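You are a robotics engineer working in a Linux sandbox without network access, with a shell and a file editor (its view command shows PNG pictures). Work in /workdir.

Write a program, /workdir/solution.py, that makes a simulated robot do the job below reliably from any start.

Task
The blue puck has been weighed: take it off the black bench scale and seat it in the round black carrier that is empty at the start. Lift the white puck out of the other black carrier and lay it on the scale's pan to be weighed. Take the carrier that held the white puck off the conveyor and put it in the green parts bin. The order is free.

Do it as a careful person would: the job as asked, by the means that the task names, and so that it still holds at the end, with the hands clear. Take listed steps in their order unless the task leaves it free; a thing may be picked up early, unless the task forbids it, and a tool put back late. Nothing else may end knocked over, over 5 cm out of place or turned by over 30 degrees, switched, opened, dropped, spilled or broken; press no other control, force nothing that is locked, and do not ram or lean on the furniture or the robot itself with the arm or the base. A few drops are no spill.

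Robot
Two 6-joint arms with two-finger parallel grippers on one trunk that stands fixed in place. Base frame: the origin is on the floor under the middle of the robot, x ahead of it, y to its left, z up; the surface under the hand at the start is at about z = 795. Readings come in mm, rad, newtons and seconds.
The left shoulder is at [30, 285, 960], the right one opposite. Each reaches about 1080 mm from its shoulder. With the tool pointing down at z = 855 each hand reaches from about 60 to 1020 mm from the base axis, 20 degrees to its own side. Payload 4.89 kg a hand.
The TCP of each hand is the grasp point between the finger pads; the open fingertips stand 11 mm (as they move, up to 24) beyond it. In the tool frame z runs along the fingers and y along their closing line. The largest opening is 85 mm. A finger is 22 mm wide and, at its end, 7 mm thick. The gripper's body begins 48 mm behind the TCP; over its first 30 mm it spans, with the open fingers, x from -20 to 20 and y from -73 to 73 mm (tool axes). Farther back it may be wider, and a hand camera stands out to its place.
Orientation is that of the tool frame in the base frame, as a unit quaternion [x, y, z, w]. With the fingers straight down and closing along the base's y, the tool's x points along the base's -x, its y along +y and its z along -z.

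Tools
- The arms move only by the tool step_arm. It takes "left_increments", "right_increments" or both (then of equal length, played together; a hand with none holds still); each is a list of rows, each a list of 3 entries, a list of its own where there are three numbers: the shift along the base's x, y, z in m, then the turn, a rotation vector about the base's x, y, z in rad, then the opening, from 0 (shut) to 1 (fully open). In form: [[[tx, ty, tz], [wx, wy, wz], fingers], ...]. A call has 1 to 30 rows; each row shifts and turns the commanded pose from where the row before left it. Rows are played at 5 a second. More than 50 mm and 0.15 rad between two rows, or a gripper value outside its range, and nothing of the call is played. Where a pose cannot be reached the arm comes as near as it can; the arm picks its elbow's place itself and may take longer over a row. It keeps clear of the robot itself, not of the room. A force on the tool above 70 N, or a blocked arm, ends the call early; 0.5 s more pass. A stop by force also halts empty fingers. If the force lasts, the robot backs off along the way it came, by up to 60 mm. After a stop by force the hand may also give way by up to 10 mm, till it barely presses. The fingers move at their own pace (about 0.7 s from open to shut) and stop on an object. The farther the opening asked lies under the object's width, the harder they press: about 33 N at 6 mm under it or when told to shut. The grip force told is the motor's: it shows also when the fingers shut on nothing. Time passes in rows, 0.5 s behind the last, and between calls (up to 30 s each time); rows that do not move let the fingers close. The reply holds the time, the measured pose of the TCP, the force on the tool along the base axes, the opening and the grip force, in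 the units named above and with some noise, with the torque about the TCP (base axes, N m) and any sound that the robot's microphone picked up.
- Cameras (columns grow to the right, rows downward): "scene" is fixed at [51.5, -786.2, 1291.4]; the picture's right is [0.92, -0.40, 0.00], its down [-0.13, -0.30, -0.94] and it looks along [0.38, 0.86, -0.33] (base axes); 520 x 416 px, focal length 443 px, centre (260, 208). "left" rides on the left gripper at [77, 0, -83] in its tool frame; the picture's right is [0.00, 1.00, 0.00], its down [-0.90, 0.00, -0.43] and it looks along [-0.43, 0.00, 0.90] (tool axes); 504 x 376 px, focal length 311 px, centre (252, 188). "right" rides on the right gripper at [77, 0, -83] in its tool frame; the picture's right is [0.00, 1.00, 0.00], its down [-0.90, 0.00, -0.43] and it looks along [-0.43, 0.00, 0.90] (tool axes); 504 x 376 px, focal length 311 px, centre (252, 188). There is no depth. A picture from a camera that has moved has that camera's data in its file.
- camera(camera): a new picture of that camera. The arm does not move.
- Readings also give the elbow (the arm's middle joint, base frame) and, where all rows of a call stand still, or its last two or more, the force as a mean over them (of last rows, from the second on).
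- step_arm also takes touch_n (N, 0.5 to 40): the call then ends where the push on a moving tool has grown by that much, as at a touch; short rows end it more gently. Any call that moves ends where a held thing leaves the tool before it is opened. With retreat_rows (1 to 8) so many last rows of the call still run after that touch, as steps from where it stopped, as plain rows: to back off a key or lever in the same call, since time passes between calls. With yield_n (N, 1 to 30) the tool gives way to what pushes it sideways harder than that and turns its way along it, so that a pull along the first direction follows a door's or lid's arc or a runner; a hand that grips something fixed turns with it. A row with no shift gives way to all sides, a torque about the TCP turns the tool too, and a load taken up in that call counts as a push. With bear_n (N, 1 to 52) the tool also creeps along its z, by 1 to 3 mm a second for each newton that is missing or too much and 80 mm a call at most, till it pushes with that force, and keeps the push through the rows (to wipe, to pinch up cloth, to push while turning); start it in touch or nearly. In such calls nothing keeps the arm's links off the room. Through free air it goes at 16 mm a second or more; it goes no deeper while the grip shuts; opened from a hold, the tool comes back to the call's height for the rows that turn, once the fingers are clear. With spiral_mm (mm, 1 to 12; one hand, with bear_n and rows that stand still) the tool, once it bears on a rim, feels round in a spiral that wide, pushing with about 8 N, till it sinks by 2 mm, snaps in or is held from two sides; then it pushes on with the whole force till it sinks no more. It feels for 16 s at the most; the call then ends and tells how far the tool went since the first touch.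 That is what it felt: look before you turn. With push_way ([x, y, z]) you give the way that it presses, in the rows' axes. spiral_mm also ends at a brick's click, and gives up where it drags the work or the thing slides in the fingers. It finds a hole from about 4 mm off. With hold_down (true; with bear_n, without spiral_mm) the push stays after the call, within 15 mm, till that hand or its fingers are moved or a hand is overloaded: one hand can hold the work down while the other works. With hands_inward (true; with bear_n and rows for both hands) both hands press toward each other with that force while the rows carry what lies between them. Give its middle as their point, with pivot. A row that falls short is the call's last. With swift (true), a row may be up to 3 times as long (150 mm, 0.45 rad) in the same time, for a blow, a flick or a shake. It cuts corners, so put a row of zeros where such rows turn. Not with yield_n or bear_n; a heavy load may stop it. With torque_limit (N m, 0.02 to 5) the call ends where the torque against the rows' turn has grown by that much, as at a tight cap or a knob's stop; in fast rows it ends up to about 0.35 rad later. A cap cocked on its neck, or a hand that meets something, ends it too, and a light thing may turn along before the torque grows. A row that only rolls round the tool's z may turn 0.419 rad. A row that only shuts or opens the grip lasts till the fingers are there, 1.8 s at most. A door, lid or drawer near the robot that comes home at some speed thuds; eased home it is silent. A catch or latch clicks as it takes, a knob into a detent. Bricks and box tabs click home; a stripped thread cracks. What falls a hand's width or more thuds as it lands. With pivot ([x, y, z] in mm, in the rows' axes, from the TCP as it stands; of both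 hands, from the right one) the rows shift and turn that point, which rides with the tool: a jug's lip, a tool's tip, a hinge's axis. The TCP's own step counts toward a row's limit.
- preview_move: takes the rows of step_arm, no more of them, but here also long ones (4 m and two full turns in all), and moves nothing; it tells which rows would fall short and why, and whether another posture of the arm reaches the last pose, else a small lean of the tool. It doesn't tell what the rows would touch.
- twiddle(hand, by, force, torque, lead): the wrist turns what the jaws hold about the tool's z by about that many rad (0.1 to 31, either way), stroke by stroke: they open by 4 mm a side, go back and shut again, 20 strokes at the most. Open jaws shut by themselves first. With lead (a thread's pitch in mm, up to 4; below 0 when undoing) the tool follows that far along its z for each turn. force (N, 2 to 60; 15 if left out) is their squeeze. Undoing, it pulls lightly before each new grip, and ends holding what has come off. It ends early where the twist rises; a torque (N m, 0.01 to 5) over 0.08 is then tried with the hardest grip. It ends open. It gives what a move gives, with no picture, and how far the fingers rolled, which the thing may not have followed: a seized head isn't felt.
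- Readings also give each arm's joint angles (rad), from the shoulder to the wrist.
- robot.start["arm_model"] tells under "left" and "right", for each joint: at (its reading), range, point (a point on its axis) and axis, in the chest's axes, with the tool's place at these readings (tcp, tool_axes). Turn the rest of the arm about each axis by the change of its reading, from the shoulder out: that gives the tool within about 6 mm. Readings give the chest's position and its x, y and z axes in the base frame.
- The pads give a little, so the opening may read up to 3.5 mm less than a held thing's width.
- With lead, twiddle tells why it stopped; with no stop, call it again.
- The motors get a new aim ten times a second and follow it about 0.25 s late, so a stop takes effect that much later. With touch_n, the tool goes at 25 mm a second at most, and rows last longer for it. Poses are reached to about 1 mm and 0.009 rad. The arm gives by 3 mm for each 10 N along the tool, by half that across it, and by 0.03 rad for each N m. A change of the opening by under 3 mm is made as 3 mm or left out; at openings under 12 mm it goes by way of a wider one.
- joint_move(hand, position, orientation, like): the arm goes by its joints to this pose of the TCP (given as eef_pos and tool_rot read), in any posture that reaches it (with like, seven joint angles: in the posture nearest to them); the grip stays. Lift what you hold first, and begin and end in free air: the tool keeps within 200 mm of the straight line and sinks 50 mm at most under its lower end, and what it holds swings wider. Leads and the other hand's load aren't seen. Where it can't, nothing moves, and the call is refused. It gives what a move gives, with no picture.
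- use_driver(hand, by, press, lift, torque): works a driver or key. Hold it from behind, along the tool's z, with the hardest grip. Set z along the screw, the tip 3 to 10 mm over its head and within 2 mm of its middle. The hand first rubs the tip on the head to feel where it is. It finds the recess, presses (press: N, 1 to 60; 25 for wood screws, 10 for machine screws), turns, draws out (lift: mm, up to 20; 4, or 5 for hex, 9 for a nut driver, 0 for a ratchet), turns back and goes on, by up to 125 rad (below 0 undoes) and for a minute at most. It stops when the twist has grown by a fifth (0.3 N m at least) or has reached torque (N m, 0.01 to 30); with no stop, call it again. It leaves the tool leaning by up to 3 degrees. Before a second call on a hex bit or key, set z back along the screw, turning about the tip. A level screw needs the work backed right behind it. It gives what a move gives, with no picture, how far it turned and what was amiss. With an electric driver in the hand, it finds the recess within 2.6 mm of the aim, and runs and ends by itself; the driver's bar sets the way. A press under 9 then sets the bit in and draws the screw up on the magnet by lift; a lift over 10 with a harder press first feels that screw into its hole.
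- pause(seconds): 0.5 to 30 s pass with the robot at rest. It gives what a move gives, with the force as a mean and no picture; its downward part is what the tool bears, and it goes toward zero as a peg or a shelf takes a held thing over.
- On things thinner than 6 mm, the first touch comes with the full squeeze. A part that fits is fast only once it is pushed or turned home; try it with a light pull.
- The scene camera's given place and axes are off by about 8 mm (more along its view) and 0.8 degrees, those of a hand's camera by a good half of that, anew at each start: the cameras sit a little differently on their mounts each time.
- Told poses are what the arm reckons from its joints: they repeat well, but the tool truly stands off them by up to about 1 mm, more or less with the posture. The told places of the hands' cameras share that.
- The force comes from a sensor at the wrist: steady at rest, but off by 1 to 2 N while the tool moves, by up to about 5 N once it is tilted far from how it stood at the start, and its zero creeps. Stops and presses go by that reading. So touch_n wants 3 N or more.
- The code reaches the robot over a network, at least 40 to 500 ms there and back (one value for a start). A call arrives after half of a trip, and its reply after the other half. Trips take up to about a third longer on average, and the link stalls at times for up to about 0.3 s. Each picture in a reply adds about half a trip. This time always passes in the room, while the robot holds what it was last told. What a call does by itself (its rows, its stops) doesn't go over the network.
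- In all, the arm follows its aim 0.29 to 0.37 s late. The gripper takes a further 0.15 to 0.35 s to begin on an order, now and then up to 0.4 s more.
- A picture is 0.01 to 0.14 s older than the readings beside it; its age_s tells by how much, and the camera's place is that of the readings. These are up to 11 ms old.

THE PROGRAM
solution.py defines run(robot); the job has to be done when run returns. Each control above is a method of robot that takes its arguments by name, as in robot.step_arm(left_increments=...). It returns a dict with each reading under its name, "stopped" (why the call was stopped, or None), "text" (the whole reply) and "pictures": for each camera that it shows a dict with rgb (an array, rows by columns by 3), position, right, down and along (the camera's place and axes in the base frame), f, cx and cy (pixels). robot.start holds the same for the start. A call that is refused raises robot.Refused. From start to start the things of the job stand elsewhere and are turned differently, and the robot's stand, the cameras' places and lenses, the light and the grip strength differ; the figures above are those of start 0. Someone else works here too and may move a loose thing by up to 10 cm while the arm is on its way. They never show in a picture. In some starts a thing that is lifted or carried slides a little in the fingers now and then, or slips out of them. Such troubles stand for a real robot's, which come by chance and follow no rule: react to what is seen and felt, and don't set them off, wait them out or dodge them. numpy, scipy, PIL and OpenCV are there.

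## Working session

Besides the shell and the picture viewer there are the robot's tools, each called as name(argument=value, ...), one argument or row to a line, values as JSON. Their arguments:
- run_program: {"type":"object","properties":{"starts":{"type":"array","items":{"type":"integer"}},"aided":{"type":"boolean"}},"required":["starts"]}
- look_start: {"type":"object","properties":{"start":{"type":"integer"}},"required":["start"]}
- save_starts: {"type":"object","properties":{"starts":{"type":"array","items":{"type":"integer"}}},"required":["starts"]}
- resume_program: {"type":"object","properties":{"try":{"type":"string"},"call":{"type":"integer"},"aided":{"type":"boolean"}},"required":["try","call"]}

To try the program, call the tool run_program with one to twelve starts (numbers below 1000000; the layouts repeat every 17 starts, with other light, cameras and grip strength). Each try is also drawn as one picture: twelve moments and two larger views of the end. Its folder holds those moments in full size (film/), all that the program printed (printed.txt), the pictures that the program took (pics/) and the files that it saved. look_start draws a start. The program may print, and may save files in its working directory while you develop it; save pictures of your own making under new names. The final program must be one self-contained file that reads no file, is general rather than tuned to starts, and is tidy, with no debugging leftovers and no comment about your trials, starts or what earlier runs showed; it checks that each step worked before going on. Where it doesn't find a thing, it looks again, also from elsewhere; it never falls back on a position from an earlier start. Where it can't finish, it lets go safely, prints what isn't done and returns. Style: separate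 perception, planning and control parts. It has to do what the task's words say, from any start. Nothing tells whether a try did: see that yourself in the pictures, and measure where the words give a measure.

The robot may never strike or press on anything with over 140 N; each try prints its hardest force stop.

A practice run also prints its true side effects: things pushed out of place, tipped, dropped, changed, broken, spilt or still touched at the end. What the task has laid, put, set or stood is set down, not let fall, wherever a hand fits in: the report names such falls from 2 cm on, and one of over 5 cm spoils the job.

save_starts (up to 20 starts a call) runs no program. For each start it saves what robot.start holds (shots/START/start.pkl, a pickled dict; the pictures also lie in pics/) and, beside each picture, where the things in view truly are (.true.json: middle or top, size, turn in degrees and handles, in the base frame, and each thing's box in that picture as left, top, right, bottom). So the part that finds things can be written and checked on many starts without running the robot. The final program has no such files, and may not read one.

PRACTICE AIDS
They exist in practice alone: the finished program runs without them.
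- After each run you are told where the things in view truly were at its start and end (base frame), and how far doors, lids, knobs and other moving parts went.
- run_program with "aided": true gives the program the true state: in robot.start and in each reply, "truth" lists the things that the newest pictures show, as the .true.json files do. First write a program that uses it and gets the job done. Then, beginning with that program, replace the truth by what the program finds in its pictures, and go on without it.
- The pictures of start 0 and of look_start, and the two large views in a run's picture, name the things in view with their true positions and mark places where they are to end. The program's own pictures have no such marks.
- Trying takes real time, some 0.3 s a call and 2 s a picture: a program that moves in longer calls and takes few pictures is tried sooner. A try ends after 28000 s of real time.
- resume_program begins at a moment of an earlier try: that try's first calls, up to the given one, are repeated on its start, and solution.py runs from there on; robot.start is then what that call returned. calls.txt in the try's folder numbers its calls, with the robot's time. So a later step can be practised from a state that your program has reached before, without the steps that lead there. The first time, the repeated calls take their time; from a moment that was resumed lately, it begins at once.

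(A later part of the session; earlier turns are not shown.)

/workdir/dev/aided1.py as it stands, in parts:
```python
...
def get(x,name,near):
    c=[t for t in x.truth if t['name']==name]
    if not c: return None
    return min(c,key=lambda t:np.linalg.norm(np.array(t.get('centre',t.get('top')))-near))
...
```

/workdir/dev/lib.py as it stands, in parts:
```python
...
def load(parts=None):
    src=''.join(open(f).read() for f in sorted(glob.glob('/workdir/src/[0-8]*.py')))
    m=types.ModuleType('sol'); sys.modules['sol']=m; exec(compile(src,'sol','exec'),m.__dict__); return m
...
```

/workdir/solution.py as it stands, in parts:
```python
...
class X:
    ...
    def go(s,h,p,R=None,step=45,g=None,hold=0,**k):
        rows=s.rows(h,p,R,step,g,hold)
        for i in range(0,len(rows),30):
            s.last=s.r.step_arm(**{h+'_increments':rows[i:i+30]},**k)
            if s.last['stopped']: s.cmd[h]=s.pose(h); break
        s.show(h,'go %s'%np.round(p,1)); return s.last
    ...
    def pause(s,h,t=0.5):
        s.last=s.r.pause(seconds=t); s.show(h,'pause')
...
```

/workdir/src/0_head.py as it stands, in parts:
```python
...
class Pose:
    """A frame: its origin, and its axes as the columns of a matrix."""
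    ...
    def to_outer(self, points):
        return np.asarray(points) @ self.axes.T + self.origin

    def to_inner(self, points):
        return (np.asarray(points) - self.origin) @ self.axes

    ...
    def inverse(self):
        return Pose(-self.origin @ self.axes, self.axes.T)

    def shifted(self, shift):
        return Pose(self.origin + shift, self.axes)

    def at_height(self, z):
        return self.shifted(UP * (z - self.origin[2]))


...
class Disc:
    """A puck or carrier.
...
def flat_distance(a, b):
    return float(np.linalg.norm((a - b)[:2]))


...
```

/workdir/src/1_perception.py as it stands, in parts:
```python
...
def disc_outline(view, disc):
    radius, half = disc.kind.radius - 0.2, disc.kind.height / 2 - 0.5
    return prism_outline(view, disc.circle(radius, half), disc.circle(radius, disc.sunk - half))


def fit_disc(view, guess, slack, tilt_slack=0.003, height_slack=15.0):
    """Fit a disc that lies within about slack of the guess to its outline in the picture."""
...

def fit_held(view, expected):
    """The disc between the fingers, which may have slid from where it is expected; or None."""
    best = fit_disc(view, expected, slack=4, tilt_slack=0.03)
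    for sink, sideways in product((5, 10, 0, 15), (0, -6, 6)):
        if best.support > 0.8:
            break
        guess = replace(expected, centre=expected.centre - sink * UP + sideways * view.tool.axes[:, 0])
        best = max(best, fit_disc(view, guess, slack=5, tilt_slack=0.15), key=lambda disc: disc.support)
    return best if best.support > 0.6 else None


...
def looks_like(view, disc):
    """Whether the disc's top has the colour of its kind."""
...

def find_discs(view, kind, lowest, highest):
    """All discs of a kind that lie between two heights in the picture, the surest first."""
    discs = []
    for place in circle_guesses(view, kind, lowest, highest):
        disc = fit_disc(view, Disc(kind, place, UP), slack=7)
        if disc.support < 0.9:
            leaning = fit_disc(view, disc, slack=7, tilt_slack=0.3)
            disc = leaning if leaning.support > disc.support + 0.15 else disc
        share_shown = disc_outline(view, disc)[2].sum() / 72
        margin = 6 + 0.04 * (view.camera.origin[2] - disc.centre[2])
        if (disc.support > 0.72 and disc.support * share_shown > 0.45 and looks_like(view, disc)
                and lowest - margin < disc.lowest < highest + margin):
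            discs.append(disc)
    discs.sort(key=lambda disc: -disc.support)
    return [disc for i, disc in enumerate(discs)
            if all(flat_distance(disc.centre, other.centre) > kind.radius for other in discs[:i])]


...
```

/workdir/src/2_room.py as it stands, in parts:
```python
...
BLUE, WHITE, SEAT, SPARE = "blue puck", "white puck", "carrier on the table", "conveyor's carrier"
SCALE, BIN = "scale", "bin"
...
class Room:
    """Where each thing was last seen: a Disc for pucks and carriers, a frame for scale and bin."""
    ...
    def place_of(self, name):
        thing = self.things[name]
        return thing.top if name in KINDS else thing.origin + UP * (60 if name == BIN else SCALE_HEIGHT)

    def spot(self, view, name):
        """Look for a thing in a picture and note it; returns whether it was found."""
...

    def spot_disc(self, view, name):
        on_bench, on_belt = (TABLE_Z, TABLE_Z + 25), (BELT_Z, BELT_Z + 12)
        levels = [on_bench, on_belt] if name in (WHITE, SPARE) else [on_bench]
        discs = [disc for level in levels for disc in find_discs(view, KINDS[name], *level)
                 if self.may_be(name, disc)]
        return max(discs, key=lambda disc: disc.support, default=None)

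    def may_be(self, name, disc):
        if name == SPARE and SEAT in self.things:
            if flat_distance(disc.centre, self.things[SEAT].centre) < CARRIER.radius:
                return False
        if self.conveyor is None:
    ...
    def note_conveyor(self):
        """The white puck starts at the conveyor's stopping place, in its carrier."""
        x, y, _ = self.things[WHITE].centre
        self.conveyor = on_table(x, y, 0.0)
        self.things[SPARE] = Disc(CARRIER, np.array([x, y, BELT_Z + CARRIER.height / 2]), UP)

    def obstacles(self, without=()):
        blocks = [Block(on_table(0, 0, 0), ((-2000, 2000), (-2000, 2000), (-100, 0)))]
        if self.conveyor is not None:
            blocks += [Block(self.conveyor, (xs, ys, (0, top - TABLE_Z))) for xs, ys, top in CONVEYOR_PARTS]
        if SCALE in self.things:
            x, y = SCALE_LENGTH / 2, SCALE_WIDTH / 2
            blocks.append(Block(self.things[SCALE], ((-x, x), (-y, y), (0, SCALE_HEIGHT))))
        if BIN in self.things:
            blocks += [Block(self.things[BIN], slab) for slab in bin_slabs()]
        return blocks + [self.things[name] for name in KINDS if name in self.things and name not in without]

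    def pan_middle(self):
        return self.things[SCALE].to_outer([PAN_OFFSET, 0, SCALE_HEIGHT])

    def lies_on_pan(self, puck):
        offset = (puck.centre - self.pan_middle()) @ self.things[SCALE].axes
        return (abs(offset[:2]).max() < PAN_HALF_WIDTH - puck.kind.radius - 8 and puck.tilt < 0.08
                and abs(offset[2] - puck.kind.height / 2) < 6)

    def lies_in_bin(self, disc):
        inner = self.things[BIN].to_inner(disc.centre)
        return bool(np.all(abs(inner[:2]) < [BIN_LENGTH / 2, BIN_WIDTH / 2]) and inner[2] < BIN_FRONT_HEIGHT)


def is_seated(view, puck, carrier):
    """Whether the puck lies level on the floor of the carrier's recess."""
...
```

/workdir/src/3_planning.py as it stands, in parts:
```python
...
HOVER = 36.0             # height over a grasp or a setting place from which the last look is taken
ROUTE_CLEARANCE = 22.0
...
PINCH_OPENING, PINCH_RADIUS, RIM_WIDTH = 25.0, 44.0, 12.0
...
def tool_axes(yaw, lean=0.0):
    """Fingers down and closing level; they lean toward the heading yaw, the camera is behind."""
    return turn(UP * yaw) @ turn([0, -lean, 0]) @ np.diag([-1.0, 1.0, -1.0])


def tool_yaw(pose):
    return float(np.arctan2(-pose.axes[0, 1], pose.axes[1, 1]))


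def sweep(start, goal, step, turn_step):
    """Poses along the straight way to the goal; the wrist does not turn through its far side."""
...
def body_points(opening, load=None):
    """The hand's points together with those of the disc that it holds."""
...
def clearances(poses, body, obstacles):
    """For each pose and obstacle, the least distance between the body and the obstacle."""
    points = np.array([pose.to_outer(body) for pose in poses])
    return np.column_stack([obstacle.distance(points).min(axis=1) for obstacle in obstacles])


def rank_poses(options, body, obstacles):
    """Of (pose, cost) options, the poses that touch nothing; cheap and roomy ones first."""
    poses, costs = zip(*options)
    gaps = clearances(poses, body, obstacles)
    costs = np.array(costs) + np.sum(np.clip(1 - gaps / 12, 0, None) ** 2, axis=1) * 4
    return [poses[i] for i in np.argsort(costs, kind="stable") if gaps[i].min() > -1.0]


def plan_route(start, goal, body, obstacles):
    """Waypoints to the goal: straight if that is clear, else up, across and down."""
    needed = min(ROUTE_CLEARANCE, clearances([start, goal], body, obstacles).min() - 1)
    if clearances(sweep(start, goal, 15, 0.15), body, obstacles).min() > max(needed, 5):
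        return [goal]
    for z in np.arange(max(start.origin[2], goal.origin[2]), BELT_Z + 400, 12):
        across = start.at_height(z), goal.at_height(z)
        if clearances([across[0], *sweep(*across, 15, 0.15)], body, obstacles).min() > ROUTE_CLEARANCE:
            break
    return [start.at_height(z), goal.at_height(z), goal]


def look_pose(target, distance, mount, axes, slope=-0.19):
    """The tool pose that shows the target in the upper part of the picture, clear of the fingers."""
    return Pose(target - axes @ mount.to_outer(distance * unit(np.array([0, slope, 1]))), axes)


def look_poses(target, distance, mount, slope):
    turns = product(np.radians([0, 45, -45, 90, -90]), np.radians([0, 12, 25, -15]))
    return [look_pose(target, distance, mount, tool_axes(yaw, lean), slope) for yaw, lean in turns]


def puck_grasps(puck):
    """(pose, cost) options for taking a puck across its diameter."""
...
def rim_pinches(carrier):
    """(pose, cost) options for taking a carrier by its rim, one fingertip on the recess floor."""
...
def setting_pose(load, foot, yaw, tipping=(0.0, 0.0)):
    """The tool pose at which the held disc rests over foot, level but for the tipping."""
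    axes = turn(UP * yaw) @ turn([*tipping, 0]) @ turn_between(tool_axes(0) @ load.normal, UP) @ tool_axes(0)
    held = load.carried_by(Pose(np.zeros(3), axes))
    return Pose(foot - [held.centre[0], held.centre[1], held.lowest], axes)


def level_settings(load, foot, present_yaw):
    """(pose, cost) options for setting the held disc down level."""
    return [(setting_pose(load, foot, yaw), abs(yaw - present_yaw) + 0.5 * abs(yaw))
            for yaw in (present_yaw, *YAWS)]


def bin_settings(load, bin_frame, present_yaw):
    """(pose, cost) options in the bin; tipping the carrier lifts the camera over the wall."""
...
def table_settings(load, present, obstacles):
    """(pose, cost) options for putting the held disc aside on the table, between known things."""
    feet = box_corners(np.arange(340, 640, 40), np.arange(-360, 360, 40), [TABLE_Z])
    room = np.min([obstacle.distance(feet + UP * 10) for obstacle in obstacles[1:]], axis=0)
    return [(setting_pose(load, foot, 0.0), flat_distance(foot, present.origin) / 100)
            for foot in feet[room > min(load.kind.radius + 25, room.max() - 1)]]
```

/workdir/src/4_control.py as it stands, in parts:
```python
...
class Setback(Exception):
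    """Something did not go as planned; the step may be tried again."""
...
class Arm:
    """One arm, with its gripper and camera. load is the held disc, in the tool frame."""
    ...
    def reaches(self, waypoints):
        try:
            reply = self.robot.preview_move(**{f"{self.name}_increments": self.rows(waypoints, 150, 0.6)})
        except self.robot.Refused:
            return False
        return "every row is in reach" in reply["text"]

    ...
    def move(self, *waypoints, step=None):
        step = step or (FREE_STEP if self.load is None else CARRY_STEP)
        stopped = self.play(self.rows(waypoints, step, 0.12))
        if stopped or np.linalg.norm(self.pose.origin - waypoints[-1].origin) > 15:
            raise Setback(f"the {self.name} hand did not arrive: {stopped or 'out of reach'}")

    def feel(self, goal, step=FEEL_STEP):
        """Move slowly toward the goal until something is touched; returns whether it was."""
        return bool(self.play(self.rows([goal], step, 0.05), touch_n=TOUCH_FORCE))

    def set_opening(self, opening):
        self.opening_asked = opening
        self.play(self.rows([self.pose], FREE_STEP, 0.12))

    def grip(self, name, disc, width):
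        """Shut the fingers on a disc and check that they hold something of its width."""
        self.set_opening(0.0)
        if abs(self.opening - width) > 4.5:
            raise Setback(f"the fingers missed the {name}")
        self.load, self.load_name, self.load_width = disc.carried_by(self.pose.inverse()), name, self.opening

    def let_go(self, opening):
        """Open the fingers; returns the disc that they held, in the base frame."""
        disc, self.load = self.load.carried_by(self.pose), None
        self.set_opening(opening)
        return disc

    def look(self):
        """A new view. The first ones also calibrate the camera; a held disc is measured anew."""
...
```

```bash
cd /workdir && python3 - <<'EOF'
p='src/1_perception.py'
s=open(p).read()
s=s.replace('''def fit_held(view, expected):''','''def fit_lying(view, guess, slack):
    """Fit a disc as lying level, unless it fits clearly better leaning."""
    level = fit_disc(view, replace(guess, normal=UP), slack)
    if level.support > 0.9 and guess.tilt < 0.02:
        return level
    leaning = fit_disc(view, guess if guess.tilt > 0.02 else level, slack, tilt_slack=0.3)
    return leaning if leaning.support > level.support + 0.12 else level


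def fit_held(view, expected):''')
s=s.replace('''        disc = fit_disc(view, Disc(kind, place, UP), slack=7)
        if disc.support < 0.9:
            leaning = fit_disc(view, disc, slack=7, tilt_slack=0.3)
            disc = leaning if leaning.support > disc.support + 0.15 else disc
''','''        disc = fit_lying(view, Disc(kind, place, UP), slack=7)
''')
s=s.replace('best = fit_disc(view, expected, slack=4, tilt_slack=0.03)','best = fit_disc(view, expected, slack=4)')
open(p,'w').write(s)
p='src/2_room.py'
s=open(p).read()
s=s.replace('''    def spot_disc(self, view, name):
''','''    def spot_disc(self, view, name):
        if name in self.things:
            disc = self.things[name]
            if name == SEAT:
                level = replace(disc, centre=np.array([*disc.centre[:2], TABLE_Z + CARRIER.height / 2]), normal=UP)
                disc = fit_disc(view, level, slack=9, height_slack=0.1)
            else:
                disc = fit_lying(view, disc, slack=9)
            if is_convincing(view, disc, least_shown=0.3) and self.may_be(name, disc):
                return disc
''')
s=s.replace('''    def obstacles(self''','''    def note_fall(self, name, disc):
        """Expect a disc that was dropped to lie on what was under it."""
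        over_belt = self.conveyor is not None and self.conveyor.to_inner(disc.centre)[0] > -110
        z = (BELT_Z if over_belt else TABLE_Z) + disc.kind.height / 2
        self.things[name] = Disc(disc.kind, np.array([*disc.centre[:2], z]), UP)

    def obstacles(self''')
open(p,'w').write(s)
p='src/1_perception.py'
s=open(p).read()
s=s.replace('''def find_discs(view''','''def is_convincing(view, disc, least_shown):
    share_shown = disc_outline(view, disc)[2].sum() / 72
    return disc.support > 0.72 and disc.support * share_shown > least_shown and looks_like(view, disc)


def find_discs(view''')
s=s.replace('''        share_shown = disc_outline(view, disc)[2].sum() / 72
        margin''','''        margin''')
s=s.replace('''        if (disc.support > 0.72 and disc.support * share_shown > 0.45 and looks_like(view, disc)
                and lowest - margin < disc.lowest < highest + margin):
''','''        if is_convincing(view, disc, least_shown=0.45) and lowest - margin < disc.lowest < highest + margin:
''')
open(p,'w').write(s)
p='src/3_planning.py'
s=open(p).read()
a=s.index('def plan_route'); b=s.index('def look_pose(')
s=s[:a]+'''def plan_route(start, goal, body, obstacles):
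    """Waypoints to the goal that rise no higher than the obstacles on the way demand."""
    for z in np.arange(min(start.origin[2], goal.origin[2]), BELT_Z + 400, 12):
        across = start.at_height(z), goal.at_height(z)
        if clearances([across[0], *sweep(*across, 20, 0.15)], body, obstacles).min() > ROUTE_CLEARANCE:
            break
    return [pose.at_height(z) for pose in (start, goal) if pose.origin[2] < z] + [goal]


'''+s[b:]
open(p,'w').write(s)
EOF
cat > src/5_job.py <<'EOF'

# ======================================================================================
# The job
# ======================================================================================

ROUNDS, ATTEMPTS, APPROACHES = 3, 6, 5
FAR_LOOK = 480.0
CLOSE_LOOK = {BLUE: 250.0, WHITE: 290.0, SEAT: 250.0, SPARE: 290.0, SCALE: 380.0, BIN: 430.0}
BENCH_PLACES = [np.array([x, y, TABLE_Z]) for x, y in
                [(480, -220), (430, 270), (620, 50), (300, -350), (620, -400), (620, 400), (280, 50),
                 (300, 480), (450, -620)]]
BELT_PLACES = [np.array([x, y, BELT_Z]) for x, y in [(830, 160), (830, -120), (830, 420)]]


class Missing(Setback):
    """A thing was not found anywhere."""


class Job:
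    def __init__(self, robot):
        self.robot = robot
        self.left, self.right = Arm(robot, "left"), Arm(robot, "right")
        self.room = Room()
        self.parked = set()
        self.fallen = set()
        self.picks = 0

    # ---- Getting about ----------------------------------------------------------------

    def other(self, arm):
        return self.right if arm is self.left else self.left

    def arms_for(self, place, boundary=-20.0):
        return (self.left, self.right) if place[1] > boundary else (self.right, self.left)

    def travel(self, arm, poses, hover=np.zeros(3)):
        """Go to hover off the first pose that is in reach; returns that pose, or None."""
        obstacles = self.room.obstacles(without=[arm.load_name] if arm.load else [])
        for pose in islice(poses, 16):
            route = plan_route(arm.pose, pose.shifted(hover), arm.body(), obstacles)
            if arm.reaches(route + [pose]):
                self.parked.discard(arm)
                arm.move(*route)
                return pose
        return None

    def use(self, arm):
        self.park(self.other(arm))
        return arm

    def park(self, arm):
        """Take the arm to its own side, with its camera on the scale."""
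        if arm not in self.parked and SCALE in self.room.things:
            poses = [look_pose(self.room.place_of(SCALE), distance, arm.mount, tool_axes(-arm.side * yaw, lean))
                     for distance, yaw, lean in product((600, 520), (1.57, 1.1), (0.5, 0.35))]
            if self.travel(arm, poses) is not None:
                self.parked.add(arm)

    # ---- Looking ----------------------------------------------------------------------

    def look_at(self, target, distance, arm=None):
        """A view of the target, by the given arm or else by the one that suits; or None."""
        for arm in [arm] if arm else self.arms_for(target):
            poses = look_poses(target, distance, arm.mount, slope=-0.19 if arm.load is None else -0.36)
            options = [(pose, order) for order, pose in enumerate(poses)]
            body, obstacles = body_points(FULL_OPENING, arm.load), self.room.obstacles()
            if self.travel(self.use(arm), rank_poses(options, body, obstacles)) is not None:
                if arm.load is None and arm.opening_asked < FULL_OPENING:
                    arm.set_opening(FULL_OPENING)
                return arm.look()
        return None

    def locate(self, name, arm=None):
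        """Find a thing, first where it is expected; returns a close view of it."""
        room, close = self.room, CLOSE_LOOK[name]
        places = BENCH_PLACES + (BELT_PLACES if name in (WHITE, SPARE) else [])
        looks = []
        if name in room.things:
            expected = room.place_of(name)
            places = sorted(places, key=lambda place: np.linalg.norm(place - expected))
            looks = [(expected, close), (expected, FAR_LOOK)]
        elif name == WHITE:
            places = BELT_PLACES
        for target, distance in looks + [(place, FAR_LOOK if place[2] < BELT_Z else 380) for place in places]:
            for _ in range(3):
                view = self.look_at(target, distance, arm)
                if view is None or not room.spot(view, name):
                    break
                if distance == close and flat_distance(room.place_of(name), target) < 45:
                    return view
                target, distance = room.place_of(name), close
        raise Missing(f"the {name} is nowhere to be seen")

    def survey(self):
        for place, names in zip(BENCH_PLACES, [(SCALE, BLUE, SEAT), (BIN,)]):
            view = self.look_at(place, FAR_LOOK)
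            for name in names if view else ():
                self.room.spot(view, name)
        for name in (SCALE, BIN, WHITE, SEAT):
            if name in (BIN, WHITE) or name not in self.room.things:
                self.locate(name)
            if name == WHITE:
                self.room.note_conveyor()

    # ---- Picking up and setting down --------------------------------------------------

    def hover_to_pick(self, name):
        """Bring a hand over the disc; returns the arm and its grasp."""
        disc = self.room.things[name]
        options, opening = (rim_pinches(disc), PINCH_OPENING) if name == SPARE else (puck_grasps(disc), FULL_OPENING)
        grasps = rank_poses(options, body_points(opening), self.room.obstacles(without=[name]))
        for arm in self.arms_for(disc.centre, boundary=150 if name == BLUE else -230):
            if arm.opening_asked != opening:
                arm.set_opening(opening)
            grasp = self.travel(self.use(arm), grasps, HOVER * disc.normal)
            if grasp is not None:
                return arm, grasp
        raise Setback(f"no hand can get at the {name}")

    def pick(self, name):
        """Take a disc up; returns the arm that holds it."""
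        for _ in range(APPROACHES):
            expected = self.room.things[name]
            arm, grasp = self.hover_to_pick(name)
            if not self.room.spot(arm.look(), name):
                self.locate(name)
                continue
            disc = self.room.things[name]
            shift = disc.centre - expected.centre
            if np.linalg.norm(shift) < 8 and np.linalg.norm(disc.normal - expected.normal) < 0.1:
                break
        else:
            raise Setback(f"the {name} does not stay where it was seen")
        self.picks += 1
        grasp = grasp.shifted(shift)
        arm.move(grasp.shifted(HOVER * disc.normal))
        arm.feel(grasp.shifted(-4 * disc.normal) if name == SPARE else grasp)
        if (arm.pose.origin - grasp.origin) @ disc.normal > 2.5:
            raise Setback(f"the fingers met something on their way down to the {name}")
        if name == SPARE:
            arm.move(arm.pose.shifted(0.5 * UP))
        arm.grip(name, disc, RIM_WIDTH if name == SPARE else 2 * disc.kind.radius)
        arm.move(arm.pose.shifted(HOVER * UP), step=12)
        return arm

    def hover_to_set(self, arm, options, height=HOVER):
        """Bring the held disc over the best of these setting poses; returns that pose."""
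        obstacles = self.room.obstacles(without=[arm.load_name] + [SEAT] * (arm.load_name == BLUE))
        opening = FULL_OPENING if arm.load.kind is not CARRIER else PINCH_OPENING
        body = np.vstack([arm.body(), body_points(opening)])
        ranked = rank_poses([(pose.shifted(2 * UP), cost) for pose, cost in options], body, obstacles)
        pose = self.travel(arm, [pose.shifted(-2 * UP) for pose in ranked], height * UP)
        if pose is None:
            raise Setback(f"there is no room to set the {arm.load_name} down")
        return pose

    def set_down(self, arm, pose):
        """Lower the held disc until it rests at about this pose, and let go."""
        touched = arm.feel(pose.shifted(-12 * UP), step=5)
        if not touched or arm.pose.origin[2] > pose.origin[2] + 15:
            raise Setback(f"the {arm.load_name} did not come to rest where it should")
        self.release(arm)

    def release(self, arm):
        name = arm.load_name
        self.room.things[name] = arm.let_go(PINCH_OPENING if name == SPARE else FULL_OPENING)
        self.fallen.discard(name)
        arm.move(arm.pose.shifted(HOVER * UP), step=15)

    def recover(self, setback):
        """After a setback, leave both hands empty and off the things."""
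        print(f"Setback: {setback}.")
        for arm in (self.left, self.right):
            try:
                if arm.load is not None and not isinstance(setback, Slipped):
                    self.put_aside(arm)
                elif arm.load is not None:
                    self.fallen.add(arm.load_name)
                    self.room.note_fall(arm.load_name, arm.let_go(arm.load_width + 9))
                    self.robot.pause(seconds=1.0)
                elif arm.opening_asked == 0:
                    arm.set_opening(arm.opening + 14)
            except Slipped as slip:
                self.recover(slip)
            except Setback as trouble:
                print(f"Setback: {trouble}.")

    def put_aside(self, arm):
        obstacles = self.room.obstacles(without=[arm.load_name])
        self.set_down(arm, self.hover_to_set(arm, table_settings(arm.load, arm.pose, obstacles)))

    # ---- The three steps, each with its check -----------------------------------------

    def blue_is_seated(self):
        view = self.locate(BLUE)
        puck, seat = self.room.things[BLUE], self.room.things[SEAT]
        return (flat_distance(puck.centre, seat.centre) < 20 and is_seated(view, puck, seat)
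                and BLUE not in self.fallen)

    def seat_blue(self):
        room = self.room
        arm = self.pick(BLUE)
        for _ in range(APPROACHES):
            expected = room.things[SEAT].top
            self.hover_to_set(arm, level_settings(arm.load, expected - RECESS_DEPTH * UP, tool_yaw(arm.pose)))
            if not room.spot(arm.look(), SEAT):
                self.locate(SEAT, arm)
            elif flat_distance(room.things[SEAT].top, expected) < 8 and self.lower_into_seat(arm):
                return self.release(arm)
        raise Setback("the blue puck does not go into the carrier")

    def lower_into_seat(self, arm):
        floor = np.array([*self.room.things[SEAT].centre[:2], TABLE_Z + CARRIER.height - RECESS_DEPTH])
        seated = setting_pose(arm.load, floor, tool_yaw(arm.pose))
        over_rim = seated.shifted((RECESS_DEPTH + 4) * UP)
        if not arm.feel(over_rim, step=5) and flat_distance(arm.pose.origin, over_rim.origin) > 0.3:
            arm.move(over_rim)
        return arm.feel(seated.shifted(-5 * UP)) and arm.pose.origin[2] < seated.origin[2] + 2.2

    def white_is_on_pan(self):
        self.locate(WHITE)
        if self.room.things[SCALE].to_inner(self.room.things[WHITE].centre)[2] > 100:
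            return False
        self.locate(SCALE)
        return self.room.lies_on_pan(self.room.things[WHITE]) and WHITE not in self.fallen

    def lay_white(self):
        room = self.room
        if BLUE in room.things and flat_distance(room.things[BLUE].centre, room.pan_middle()) < 100:
            raise Missing("the pan is not free")
        arm = self.pick(WHITE)
        for _ in range(APPROACHES):
            expected = room.pan_middle()
            pose = self.hover_to_set(arm, level_settings(arm.load, expected, tool_yaw(arm.pose)))
            if not room.spot(self.other(arm).look(), SCALE):
                self.locate(SCALE, arm)
            elif flat_distance(room.pan_middle(), expected) < 14:
                arm.look()
                return self.set_down(arm, setting_pose(arm.load, expected, tool_yaw(pose)))
        raise Setback("the scale does not stay where it was seen")

    def spare_is_in_bin(self):
        self.locate(SPARE)
        if self.room.things[SPARE].lowest > BELT_Z - 30:
            return False
        self.locate(BIN)
        return self.room.lies_in_bin(self.room.things[SPARE])

    def bin_spare(self):
        room = self.room
        arm = self.pick(SPARE)
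        for _ in range(APPROACHES):
            expected = room.things[BIN]
            pose = self.hover_to_set(arm, bin_settings(arm.load, expected, tool_yaw(arm.pose)), BIN_HEIGHT + 30)
            if not room.spot(arm.look(), BIN):
                self.locate(BIN, arm)
            elif np.abs(expected.inverse().to_outer(room.things[BIN].to_outer([[100, 0, 0], [-100, 0, 0]]))
                        - [[100, 0, 0], [-100, 0, 0]]).max() < 6:
                return self.set_down(arm, pose)
        raise Setback("the bin does not stay where it was seen")

    # ---- The whole --------------------------------------------------------------------

    def see_through(self, check, act):
        """Act until the check holds; returns whether it does."""
        for attempt in range(ATTEMPTS + 1):
            try:
                if check():
                    return True
                if attempt < ATTEMPTS:
                    act()
            except Setback as setback:
                self.recover(setback)
                if isinstance(setback, Missing):
                    break
        return False

    def work(self):
        """Do the steps, then go over them again until a round needs no work. Returns what is undone."""
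        steps = {"seating the blue puck in the carrier": (self.blue_is_seated, self.seat_blue),
                 "laying the white puck on the scale's pan": (self.white_is_on_pan, self.lay_white),
                 "putting the conveyor's carrier in the bin": (self.spare_is_in_bin, self.bin_spare)}
        undone = list(steps)
        try:
            self.survey()
            for _ in range(ROUNDS):
                picks = self.picks
                undone = [title for title, step in steps.items() if not self.see_through(*step)]
                if self.picks == picks:
                    break
            for arm in (self.left, self.right):
                self.park(arm)
        except Setback as setback:
            self.recover(setback)
        return undone


def run(robot):
    undone = Job(robot).work()
    print("Not done: " + "; ".join(undone) + "." if undone else "All three steps are done.")
EOF
sed -i 's/        self.opening_asked = opening$/        self.opening_asked = min(opening, FULL_OPENING)/' src/4_control.py
cat > dev/wrap.py <<'EOF'


# ---- development wrapper ----
import pickle as _pk, time as _tm, traceback as _tb, sys as _sys
_log = open('log.txt', 'w')
def _L(*a): _log.write(' '.join(str(x) for x in a) + '\n'); _log.flush()
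_print = print
def print(*a): _print(*a); _L('PRINT', *a)
def _r(x, n=0): return np.round(x, n).tolist() if n else np.round(x).astype(int).tolist()
def _d(t):
    if t is None: return None
    if isinstance(t, Disc): return f'{_r(t.centre,1)} tilt {np.degrees(t.tilt):.0f} sup {t.support:.2f}'
    return f'{_r(t.origin,1)} yaw {np.degrees(t.yaw):.1f}'
class _Proxy:
    def __init__(s, r): s._r = r; s.start = r.start; s.Refused = r.Refused; s.n = 0; s.calls = 0; s.truth = []; s.t = 0
    def __getattr__(s, name):
        f = getattr(s._r, name)
        def g(**k):
            s.calls += 1
            try: rep = f(**k)
            except Exception as e: _L(s.calls, name, 'EXC', e); raise
            s.t = rep.get('time', s.t)
            h = 'left' if 'left_increments' in k else 'right'
            if name == 'camera':
                s.truth = rep.get('truth', [])
            elif name == 'preview_move':
                if 'every row is in reach' not in rep['text']: _L(s.calls, 'preview', h, rep['text'][:150].replace('\n', ' '))
            elif name == 'step_arm':
                for h in ('left', 'right'):
                    if h + '_increments' not in k: continue
                    R = Rotation.from_quat(rep[h + '_tool_rot']).as_matrix()
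                    _L(s.calls, f't{s.t}', h, len(k[h + '_increments']), {a: b for a, b in k.items() if 'incr' not in a} or '', rep[h + '_eef_pos'], 'yaw', _r(np.degrees(tool_yaw(Pose(0, R)))), 'tip', _r(np.degrees(np.arccos(-R[2, 2]))), 'F', rep[h + '_wrist_force'], 'o', rep[h + '_opening'], (rep['stopped'] or '')[:80])
            else: _L(s.calls, name, k, (rep.get('stopped') or '')[:80])
            return rep
        return g
_look = Arm.look
def _look2(s):
    v = _look(s); P = s.robot
    _pk.dump(dict(picture=v.picture, tool=(v.tool.origin, v.tool.axes), mount=(s.mount.origin, s.mount.axes), opening=v.opening, truth=P.truth, hand=s.name, hidden=np.packbits(v.hidden)), open(f'v{P.n:03d}.pkl', 'wb'))
    _L(P.calls, 'PIC', P.n, s.name, ('held ' + _d(s.load)) if s.load is not None else '', '|', ' '.join(f"{t['name'].replace('puck carrier','K').replace('parts bin','bin').replace('bench scale','S')}{_r(t.get('centre', t.get('top')))}{t.get('tilt') or ''}" for t in P.truth if t['name'] in ('puck', 'puck carrier', 'carrier', 'parts bin', 'bench scale')))
    P.n += 1
    return v
Arm.look = _look2
_spot = Room.spot
def _spot2(s, v, name):
    t = _tm.process_time(); ok = _spot(s, v, name); _L('   spot', name, _d(s.things[name]) if ok else None, f'{_tm.process_time()-t:.1f}s'); return ok
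Room.spot = _spot2
_run = run
def run(robot):
    try: _run(_Proxy(robot))
    except Exception: print(_tb.format_exc()[-900:])
EOF
cat > build.sh <<'EOF'
#!/bin/sh
# build.sh [dev]: concatenates src into solution.py
cd /workdir && cat src/[0-8]*.py > solution.py && if [ "$1" = dev ]; then cat dev/wrap.py >> solution.py; fi && python3 -m py_compile solution.py && wc -l solution.py
EOF
chmod +x build.sh && ./build.sh dev && python3 -m pyflakes solution.py 2>&1 | head
```

```text
1286 solution.py
python3.13: No module named pyflakes
```

run_program(
  starts=[4],
  aided=true,
)

```text
start 4: the program ran to its end; ended at 176 s after 120 calls; force stops 0; side effects: none; picture: runs/007_start4/film.png
truly, at the start (base frame, mm): puck middle [538.0, -35.0, 822.0], turned -90.0 degrees; carrier top [428.0, -229.0, 803.0], turned 11.0 degrees; puck middle [846.0, 214.0, 963.0], turned -90.0 degrees; bench scale pan top [538.0, -35.0, 813.0], turned -90.0 degrees; puck carrier middle [846.0, 214.0, 952.0], turned -90.0 degrees; good bin top [465.0, 367.0, 799.0], turned 145.0 degrees; parts bin middle [465.0, 367.0, 857.0], turned 145.0 degrees; bench scale tare button middle [434.0, -90.0, 814.0], slid to -0.0 (shut 0.0, open 2.0)
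truly, at the end (base frame, mm): puck middle [428.0, -229.0, 812.0], turned -90.0 degrees; carrier top [428.0, -229.0, 803.0], turned 11.0 degrees; puck middle [538.0, -37.0, 822.0], turned -90.0 degrees; bench scale pan top [538.0, -35.0, 813.0], turned -90.0 degrees; puck carrier middle [466.0, 365.0, 805.0], turned 176.0 degrees; good bin top [465.0, 367.0, 799.0], turned 145.0 degrees; parts bin middle [465.0, 367.0, 857.0], turned 145.0 degrees; stop button middle [739.0, -317.0, 874.0], slid to -0.0 (shut 0.0, open 4.0); reset button middle [739.0, -379.0, 874.0], slid to -0.0 (shut 0.0, open 4.0); start button middle [739.0, -255.0, 874.0], slid to -0.0 (shut 0.0, open 4.0); jog button middle [739.0, -441.0, 874.0], slid to -0.0 (shut 0.0, open 4.0); read button middle [739.0, -503.0, 874.0], slid to -0.0 (shut 0.0, open 4.0); puck carrier middle [428.0, -229.0, 801.0], turned 11.0 degrees
truly, parts that move: bench scale tare button slides from 0 (shut) to 2 (open) mm: -0 at the start, -0 to -0 on the way, -0 at the end; start button slides from 0 (shut) to 4 (open) mm: -0 at the start, -0 to -0 on the way, -0 at the end; stop button slides from 0 (shut) to 4 (open) mm: -0 at the start, -0 to -0 on the way, -0 at the end; reset button slides from 0 (shut) to 4 (open) mm: -0 at the start, -0 to -0 on the way, -0 at the end; jog button slides from 0 (shut) to 4 (open) mm: -0 at the start, -0 to -0 on the way, -0 at the end; read button slides from 0 (shut) to 4 (open) mm: -0 at the start, -0 to -0 on the way, -0 at the end; direction switch turns from -30 (shut) to 30 (open) degrees: -30 at the start, -30 to -30 on the way, -30 at the end; camera hold switch turns from -30 (shut) to 30 (open) degrees: -30 at the start, -30 to -30 on the way, -30 at the end
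All three steps are done.
```

```bash
cd /workdir && wc -l src/*.py dev/wrap.py && cut -c1-190 runs/007_start4/log.txt | sed 's/\.0\b//g'
```

```text
  181 src/0_head.py
  397 src/1_perception.py
  100 src/2_room.py
  150 src/3_planning.py
  107 src/4_control.py
  300 src/5_job.py
   51 dev/wrap.py
 1286 total
2 t1.8 right 4  [436.4, -221.6, 1175.8] yaw 0 tip 0 F [0, 0.2, 1] o 85.1 
3 PIC 0 right  | puck[538, -35, 822] carrier[428, -229, 803] puck[846, 214, 963] K[846, 214, 952] K[428, -229, 801] bin[465, 367, 857] S[520, -35, 804]
   spot scale [520.3, -36.7, 795] yaw -0.5 0.4s
   spot blue puck [538.9, -35.7, 820.6] tilt 0 sup 1.00 0.2s
   spot carrier on the table [427.9, -229.8, 801.2] tilt 0 sup 1.00 0.2s
5 t7.2 right 14  [520.5, -343.1, 1213.7] yaw 90 tip 29 F [-0.5, -0.8, -0.5] o 85.1 
7 t9.3 left 4  [385.5, 269.4, 1175.7] yaw 0 tip 0 F [0.3, -0.2, 0.2] o 85.1 
8 PIC 1 left  | puck[538, -35, 822] carrier[428, -229, 803] puck[846, 214, 963] K[846, 214, 952] bin[465, 367, 857] K[428, -229, 801]
   spot bin [465.1, 371.5, 795] yaw 55.6 0.2s
10 t11.9 left 3  [425.6, 375.3, 1191.2] yaw 0 tip 0 F [0.4, -0.4, 0] o 85.1 
11 PIC 2 left  | puck[538, -35, 822] carrier[428, -229, 803] puck[846, 214, 963] K[846, 214, 952] bin[465, 367, 857] K[428, -229, 801]
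   spot bin [464, 366.8, 795] yaw 55.2 0.3s
12 preview left left hand would fall short: row 3, 4 (row 3: joint 3 at its end (1 is at the shoulder); short by 37 mm and 0 rad; no clear posture reaches the las
14 t16.2 left 9  [744.3, 163.1, 1221.3] yaw 0 tip 12 F [-0.2, 0, 1.3] o 85.1 
15 PIC 3 left  | puck[538, -35, 822] carrier[428, -229, 803] puck[846, 214, 963] K[846, 214, 952] K[428, -229, 801]
   spot white puck [844.8, 214.7, 960.4] tilt 0 sup 1.00 2.1s
16 preview left left hand would fall short: row 1, 2 (row 1: joint 3 at its end (1 is at the shoulder); short by 11 mm and 0.017 rad; no clear posture reaches the l
18 t20.7 left 3  [799.5, 218.3, 1166.9] yaw 0 tip 12 F [-0.2, -0.3, 1.6] o 85.1 
19 PIC 4 left  | puck[538, -35, 822] carrier[428, -229, 803] puck[846, 214, 963] K[846, 214, 952] K[428, -229, 801]
   spot white puck [844.9, 214.6, 961.2] tilt 0 sup 1.00 0.0s
21 t25.1 left 14  [523.8, 274.8, 1212.1] yaw -90 tip 29 F [0.8, -0.2, 0.3] o 85.1 
23 t29.1 right 14  [551.7, -35.8, 989.6] yaw 0 tip 0 F [0, -0.3, -0.3] o 85.1 
24 PIC 5 right  | puck[538, -35, 822] carrier[428, -229, 803] puck[846, 214, 963] K[846, 214, 952] S[520, -35, 804] K[428, -229, 801] bin[465, 367, 857]
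   spot blue puck [538.1, -34.8, 821.6] tilt 0 sup 1.00 0.1s
26 t32 right 3  [537.5, -36, 868.9] yaw 0 tip 0 F [-0.7, 0.4, 0.3] o 85.1 
27 PIC 6 right  | puck[538, -35, 822] carrier[428, -229, 803] puck[846, 214, 963] K[846, 214, 952] S[520, -35, 804] K[428, -229, 801] bin[465, 367, 857]
   spot blue puck [538.2, -34.5, 821.4] tilt 0 sup 1.00 0.0s
28 t33.4 right 1  [537.6, -34.6, 869.2] yaw 0 tip 0 F [-0.6, 0.3, -0.3] o 85.1 
29 t36.9 right 13 {'touch_n': 4} [537.9, -34.3, 832.6] yaw 0 tip 0 F [0.1, 0.1, 0.1] o 85.1 
30 t39 right 1  [538, -34.3, 832.9] yaw 0 tip 0 F [-0.6, -0.7, 2.9] o 75.9 
31 t40.4 right 3  [537.5, -34.5, 868.4] yaw 0 tip 0 F [-0.6, 0, -1] o 75.9 
33 t43.5 right 9  [428.3, -229.7, 860.1] yaw 0 tip 0 F [-0.1, 0.7, -1.5] o 75.9 
34 PIC 7 right held [-0.5, 0, 11.8] tilt 0 sup 0.96 | puck[428, -229, 849] carrier[428, -229, 803] puck[846, 214, 963] K[846, 214, 952] K[428, -229, 801] S[520, -35, 804] bin[465, 367, 857
   spot carrier on the table [428.1, -228.7, 801.5] tilt 0 sup 0.90 0.0s
35 t46 right 6 {'touch_n': 4} [427.9, -229.4, 833.2] yaw 0 tip 0 F [-0.6, 1, -1] o 75.9 
36 t47.1 right 1  [427.5, -227.8, 832.7] yaw 0 tip 0 F [-0.2, 0.9, -0.8] o 75.9 
37 t49 right 5 {'touch_n': 4} [427.6, -229.2, 823.2] yaw 0 tip 0 F [0.4, -0.2, 0.5] o 75.9 stopped in row 5 (right hand): the force on the tool changed by as much as was a
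38 t50.3 right 1  [427.6, -229.2, 823.2] yaw 0 tip 0 F [0.1, -0.2, 0.2] o 84.9 
39 t51.8 right 3  [427.3, -229.4, 859.6] yaw 0 tip 0 F [0, 0.2, 0] o 84.9 
41 t53.5 right 3  [440.3, -229.1, 980.3] yaw 0 tip 0 F [-0.6, 0.8, -0.1] o 84.9 
42 PIC 8 right  | puck[428, -229, 812] carrier[428, -229, 803] puck[846, 214, 963] K[846, 214, 952] K[428, -229, 801] S[520, -35, 804] bin[465, 367, 857]
   spot blue puck [427.7, -229.3, 811.7] tilt 0 sup 0.88 0.1s
44 t58 right 14  [520.6, -342.9, 1213.9] yaw 90 tip 29 F [-0.5, 0.3, 0.2] o 84.9 
45 preview left left hand would fall short: row 3, 4 (row 3: joint 3 at its end (1 is at the shoulder); short by 10 mm and 0.052 rad; no clear posture reaches the l
47 t62.2 left 14  [799, 217.9, 1166] yaw 0 tip 12 F [0, 0.4, 0.8] o 85.1 
48 PIC 9 left  | puck[428, -229, 812] carrier[428, -229, 803] puck[846, 214, 963] K[846, 214, 952] K[428, -229, 801]
   spot white puck [844.9, 214.3, 961.2] tilt 0 sup 1.00 0.0s
50 t64.9 left 4  [845.5, 215, 1008.7] yaw 0 tip 0 F [0.3, 0, -0.3] o 85.1 
51 PIC 10 left  | puck[428, -229, 812] carrier[428, -229, 803] puck[846, 214, 963] K[846, 214, 952] K[428, -229, 801] bin[465, 367, 857]
   spot white puck [845.5, 214.3, 961.8] tilt 0 sup 1.00 0.0s
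52 t66.3 left 1  [844.9, 214.2, 1009.6] yaw 0 tip 0 F [0.3, -0.1, -0.3] o 85.1 
53 t69.8 left 13 {'touch_n': 4} [845.1, 214.1, 973.5] yaw 0 tip 0 F [0, -0.2, 0.2] o 85.1 
54 t71.9 left 1  [845.1, 214.1, 973.8] yaw 0 tip 0 F [0.2, -0.3, 0.1] o 75.9 
55 t73.3 left 3  [845.5, 214, 1009.2] yaw 0 tip 0 F [0.4, -0.1, -1.2] o 75.9 
57 t79.4 left 22  [537.8, -37.3, 871.4] yaw 0 tip 0 F [0.3, -0.2, -0.7] o 75.9 
58 PIC 11 right  | puck[428, -229, 812] carrier[428, -229, 803] puck[539, -37, 860] K[846, 214, 952] S[520, -35, 804] K[428, -229, 801] bin[465, 367, 857]
   spot scale [521.1, -30.7, 795] yaw -0.4 0.9s
59 PIC 12 left held [-1.1, 0.1, 12] tilt 0 sup 0.93 | puck[428, -229, 812] carrier[428, -229, 803] puck[539, -37, 860] K[846, 214, 952] S[520, -35, 804] K[428, -229, 801] bin[465, 367, 857
60 t83.9 left 10 {'touch_n': 4} [537.7, -37.7, 833.5] yaw 0 tip 0 F [0.2, -0.3, 1] o 75.9 stopped in row 10 (left hand): the force on the tool changed by as much as was a
61 t85.4 left 1  [537, -37.1, 833.4] yaw 0 tip 0 F [0.3, 0, 0] o 84.9 
62 t86.9 left 3  [537.3, -37.2, 869.2] yaw 0 tip 0 F [0.2, -0.6, -1.2] o 84.9 
64 t91.8 left 17  [524.7, 282.4, 1212.8] yaw -90 tip 29 F [0.8, -0.3, 0] o 84.9 
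66 t95.8 right 14  [540.6, -39.9, 1029] yaw 0 tip 0 F [-1.2, -0.2, -0.2] o 84.9 
67 PIC 13 right  | puck[428, -229, 812] carrier[428, -229, 803] puck[538, -37, 822] K[846, 214, 952] S[520, -35, 804] K[428, -229, 801] bin[465, 367, 857]
   spot white puck [537.6, -37.2, 821.9] tilt 0 sup 1.00 0.0s
69 t97.8 right 2  [501.1, -31.9, 1098.9] yaw 0 tip 0 F [-0.5, 0.2, -0.2] o 84.9 
70 PIC 14 right  | puck[428, -229, 812] carrier[428, -229, 803] puck[538, -37, 822] K[846, 214, 952] S[520, -35, 804] K[428, -229, 801] bin[465, 367, 857]
   spot scale [519.8, -35.4, 795] yaw -0.2 0.3s
72 t102.5 right 14  [519.1, -340.7, 1214.8] yaw 90 tip 29 F [-0.6, -0.4, 0.1] o 84.9 
73 preview left left hand would fall short: row 3, 4 (row 3: joint 3 at its end (1 is at the shoulder); short by 5 mm and 0.017 rad; no clear posture reaches the la
75 t106.7 left 14  [799.4, 217.5, 1154.1] yaw 0 tip 12 F [-0.5, 0.4, 1.2] o 84.9 
76 PIC 15 left  | puck[428, -229, 812] carrier[428, -229, 803] puck[538, -37, 822] K[846, 214, 952] K[428, -229, 801]
   spot conveyor's carrier [844.6, 214.2, 950.9] tilt 0 sup 0.96 0.0s
77 t109.7 left 1  [799.4, 217.6, 1154] yaw 0 tip 12 F [-0.1, 0.2, 0.8] o 25.5 
79 t112.7 left 9  [806, 236.7, 1012.5] yaw 60 tip 0 F [-0.1, -0.2, 0.1] o 25.5 
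80 PIC 16 left  | puck[428, -229, 812] carrier[428, -229, 803] puck[538, -37, 822] K[846, 214, 952] bin[465, 367, 857] K[428, -229, 801] S[520, -35, 804]
   spot conveyor's carrier [845.5, 214.1, 951.7] tilt 0 sup 0.96 0.0s
81 t114.1 left 1  [807.7, 235.5, 1013.6] yaw 60 tip 0 F [-0.1, -0.2, -0.2] o 25.5 
82 t117.9 left 14 {'touch_n': 4} [808.3, 235.4, 977] yaw 60 tip 1 F [0.1, -0.1, 0.6] o 25.5 stopped in row 14 (left hand): the force on the tool changed by as much as was a
83 t118.9 left 1  [808.2, 235.4, 977] yaw 60 tip 1 F [0.2, -0.4, 0.4] o 25.5 
84 t120.5 left 1  [808.3, 235.7, 977.5] yaw 61 tip 1 F [-0.1, -0.7, 1.8] o 11.3 
85 t122 left 3  [808, 235.7, 1013.5] yaw 60 tip 1 F [0.2, -0.1, -1.6] o 11.3 
87 t127.3 left 17  [485.2, 396, 1006.3] yaw -35 tip 13 F [0.1, -0.3, -0.1] o 11.3 
88 PIC 17 left held [-1.3, -43.9, 26.2] tilt 1 sup 0.84 | puck[428, -229, 812] carrier[428, -229, 803] puck[538, -37, 822] K[465, 365, 971]13 bin[465, 367, 857] K[428, -229, 801]
   spot bin [464, 366.8, 795] yaw 55.2 0.0s
89 t134.7 left 30 {'touch_n': 4} [485.3, 396, 859.5] yaw -35 tip 13 F [-0.1, -0.5, -0.7] o 11.3 
90 t136.4 left 4 {'touch_n': 4} [485.8, 396.1, 847.6] yaw -35 tip 12 F [-0.5, 0, -0.9] o 11.3 stopped in row 4 (left hand): the force on the tool changed by as much as was as
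91 t137.8 left 1  [485.5, 395.9, 848.4] yaw -35 tip 12 F [-0.2, 0.1, 0.2] o 24.4 
92 t139.3 left 3  [485.4, 395.9, 884.3] yaw -35 tip 12 F [-0.3, -0.2, 0.3] o 24.4 
94 t141.9 left 7  [460.4, 366.9, 1020] yaw 0 tip 0 F [0, -0.5, -0.6] o 24.4 
95 t143.8 left 1  [460.4, 367, 1019.1] yaw 0 tip 0 F [0.2, -0.2, -1.1] o 85.1 
96 PIC 18 left  | puck[428, -229, 812] carrier[428, -229, 803] puck[538, -37, 822] K[466, 365, 805] bin[465, 367, 857] K[428, -229, 801]
   spot conveyor's carrier [463.6, 365.4, 806.3] tilt 0 sup 1.00 0.0s
98 t146.5 left 4  [424.7, 370.7, 1191] yaw 0 tip 0 F [-0.6, -0.5, -0.3] o 85.1 
99 PIC 19 left  | puck[428, -229, 812] carrier[428, -229, 803] puck[538, -37, 822] K[466, 365, 805] bin[465, 367, 857] K[428, -229, 801]
   spot bin [464, 366.8, 795] yaw 55.2 0.0s
101 t150.9 left 14  [524.2, 277.5, 1213.9] yaw -90 tip 28 F [0.3, -0.3, -0.3] o 85.1 
103 t154.9 right 14  [440.1, -230.4, 980.2] yaw 0 tip 0 F [-0.3, 0.1, 0.5] o 84.9 
104 PIC 20 right  | puck[428, -229, 812] carrier[428, -229, 803] puck[538, -37, 822] K[466, 365, 805] K[428, -229, 801] S[520, -35, 804] bin[465, 367, 857]
   spot blue puck [428, -229.2, 811.6] tilt 0 sup 0.96 0.0s
106 t157.4 right 5  [539.6, -36.9, 1029.3] yaw 0 tip 0 F [-0.1, 0.2, 0.3] o 84.9 
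107 PIC 21 right  | puck[428, -229, 812] carrier[428, -229, 803] puck[538, -37, 822] K[466, 365, 805] S[520, -35, 804] K[428, -229, 801] bin[465, 367, 857]
   spot white puck [537.6, -37, 822.4] tilt 0 sup 1.00 0.0s
109 t159.5 right 2  [499.7, -36.3, 1098.6] yaw 0 tip 0 F [0.1, 0.6, -0.2] o 84.9 
110 PIC 22 right  | puck[428, -229, 812] carrier[428, -229, 803] puck[538, -37, 822] K[466, 365, 805] S[520, -35, 804] K[428, -229, 801] bin[465, 367, 857]
   spot scale [519.7, -35.7, 795] yaw -0.2 0.3s
112 t164.4 right 14  [518.6, -341.8, 1214.2] yaw 90 tip 28 F [-0.3, -0.2, -0.2] o 84.9 
114 t168.3 left 14  [459.7, 369.8, 1013.1] yaw 0 tip 0 F [0.5, -0.4, -0.5] o 85.1 
115 PIC 23 left  | puck[428, -229, 812] carrier[428, -229, 803] puck[538, -37, 822] K[466, 365, 805] bin[465, 367, 857] K[428, -229, 801]
   spot conveyor's carrier [463.8, 365.4, 806.1] tilt 0 sup 1.00 0.0s
117 t171 left 5  [424.6, 371.1, 1190.8] yaw 0 tip 0 F [0, -0.3, -0.5] o 85.1 
118 PIC 24 left  | puck[428, -229, 812] carrier[428, -229, 803] puck[538, -37, 822] K[466, 365, 805] bin[465, 367, 857] K[428, -229, 801]
   spot bin [463, 368.3, 795] yaw 55.2 0.2s
120 t175.6 left 14  [524.3, 276.1, 1213.8] yaw -90 tip 29 F [0.5, -0.6, -0.3] o 85.1 
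PRINT All three steps are done.
```

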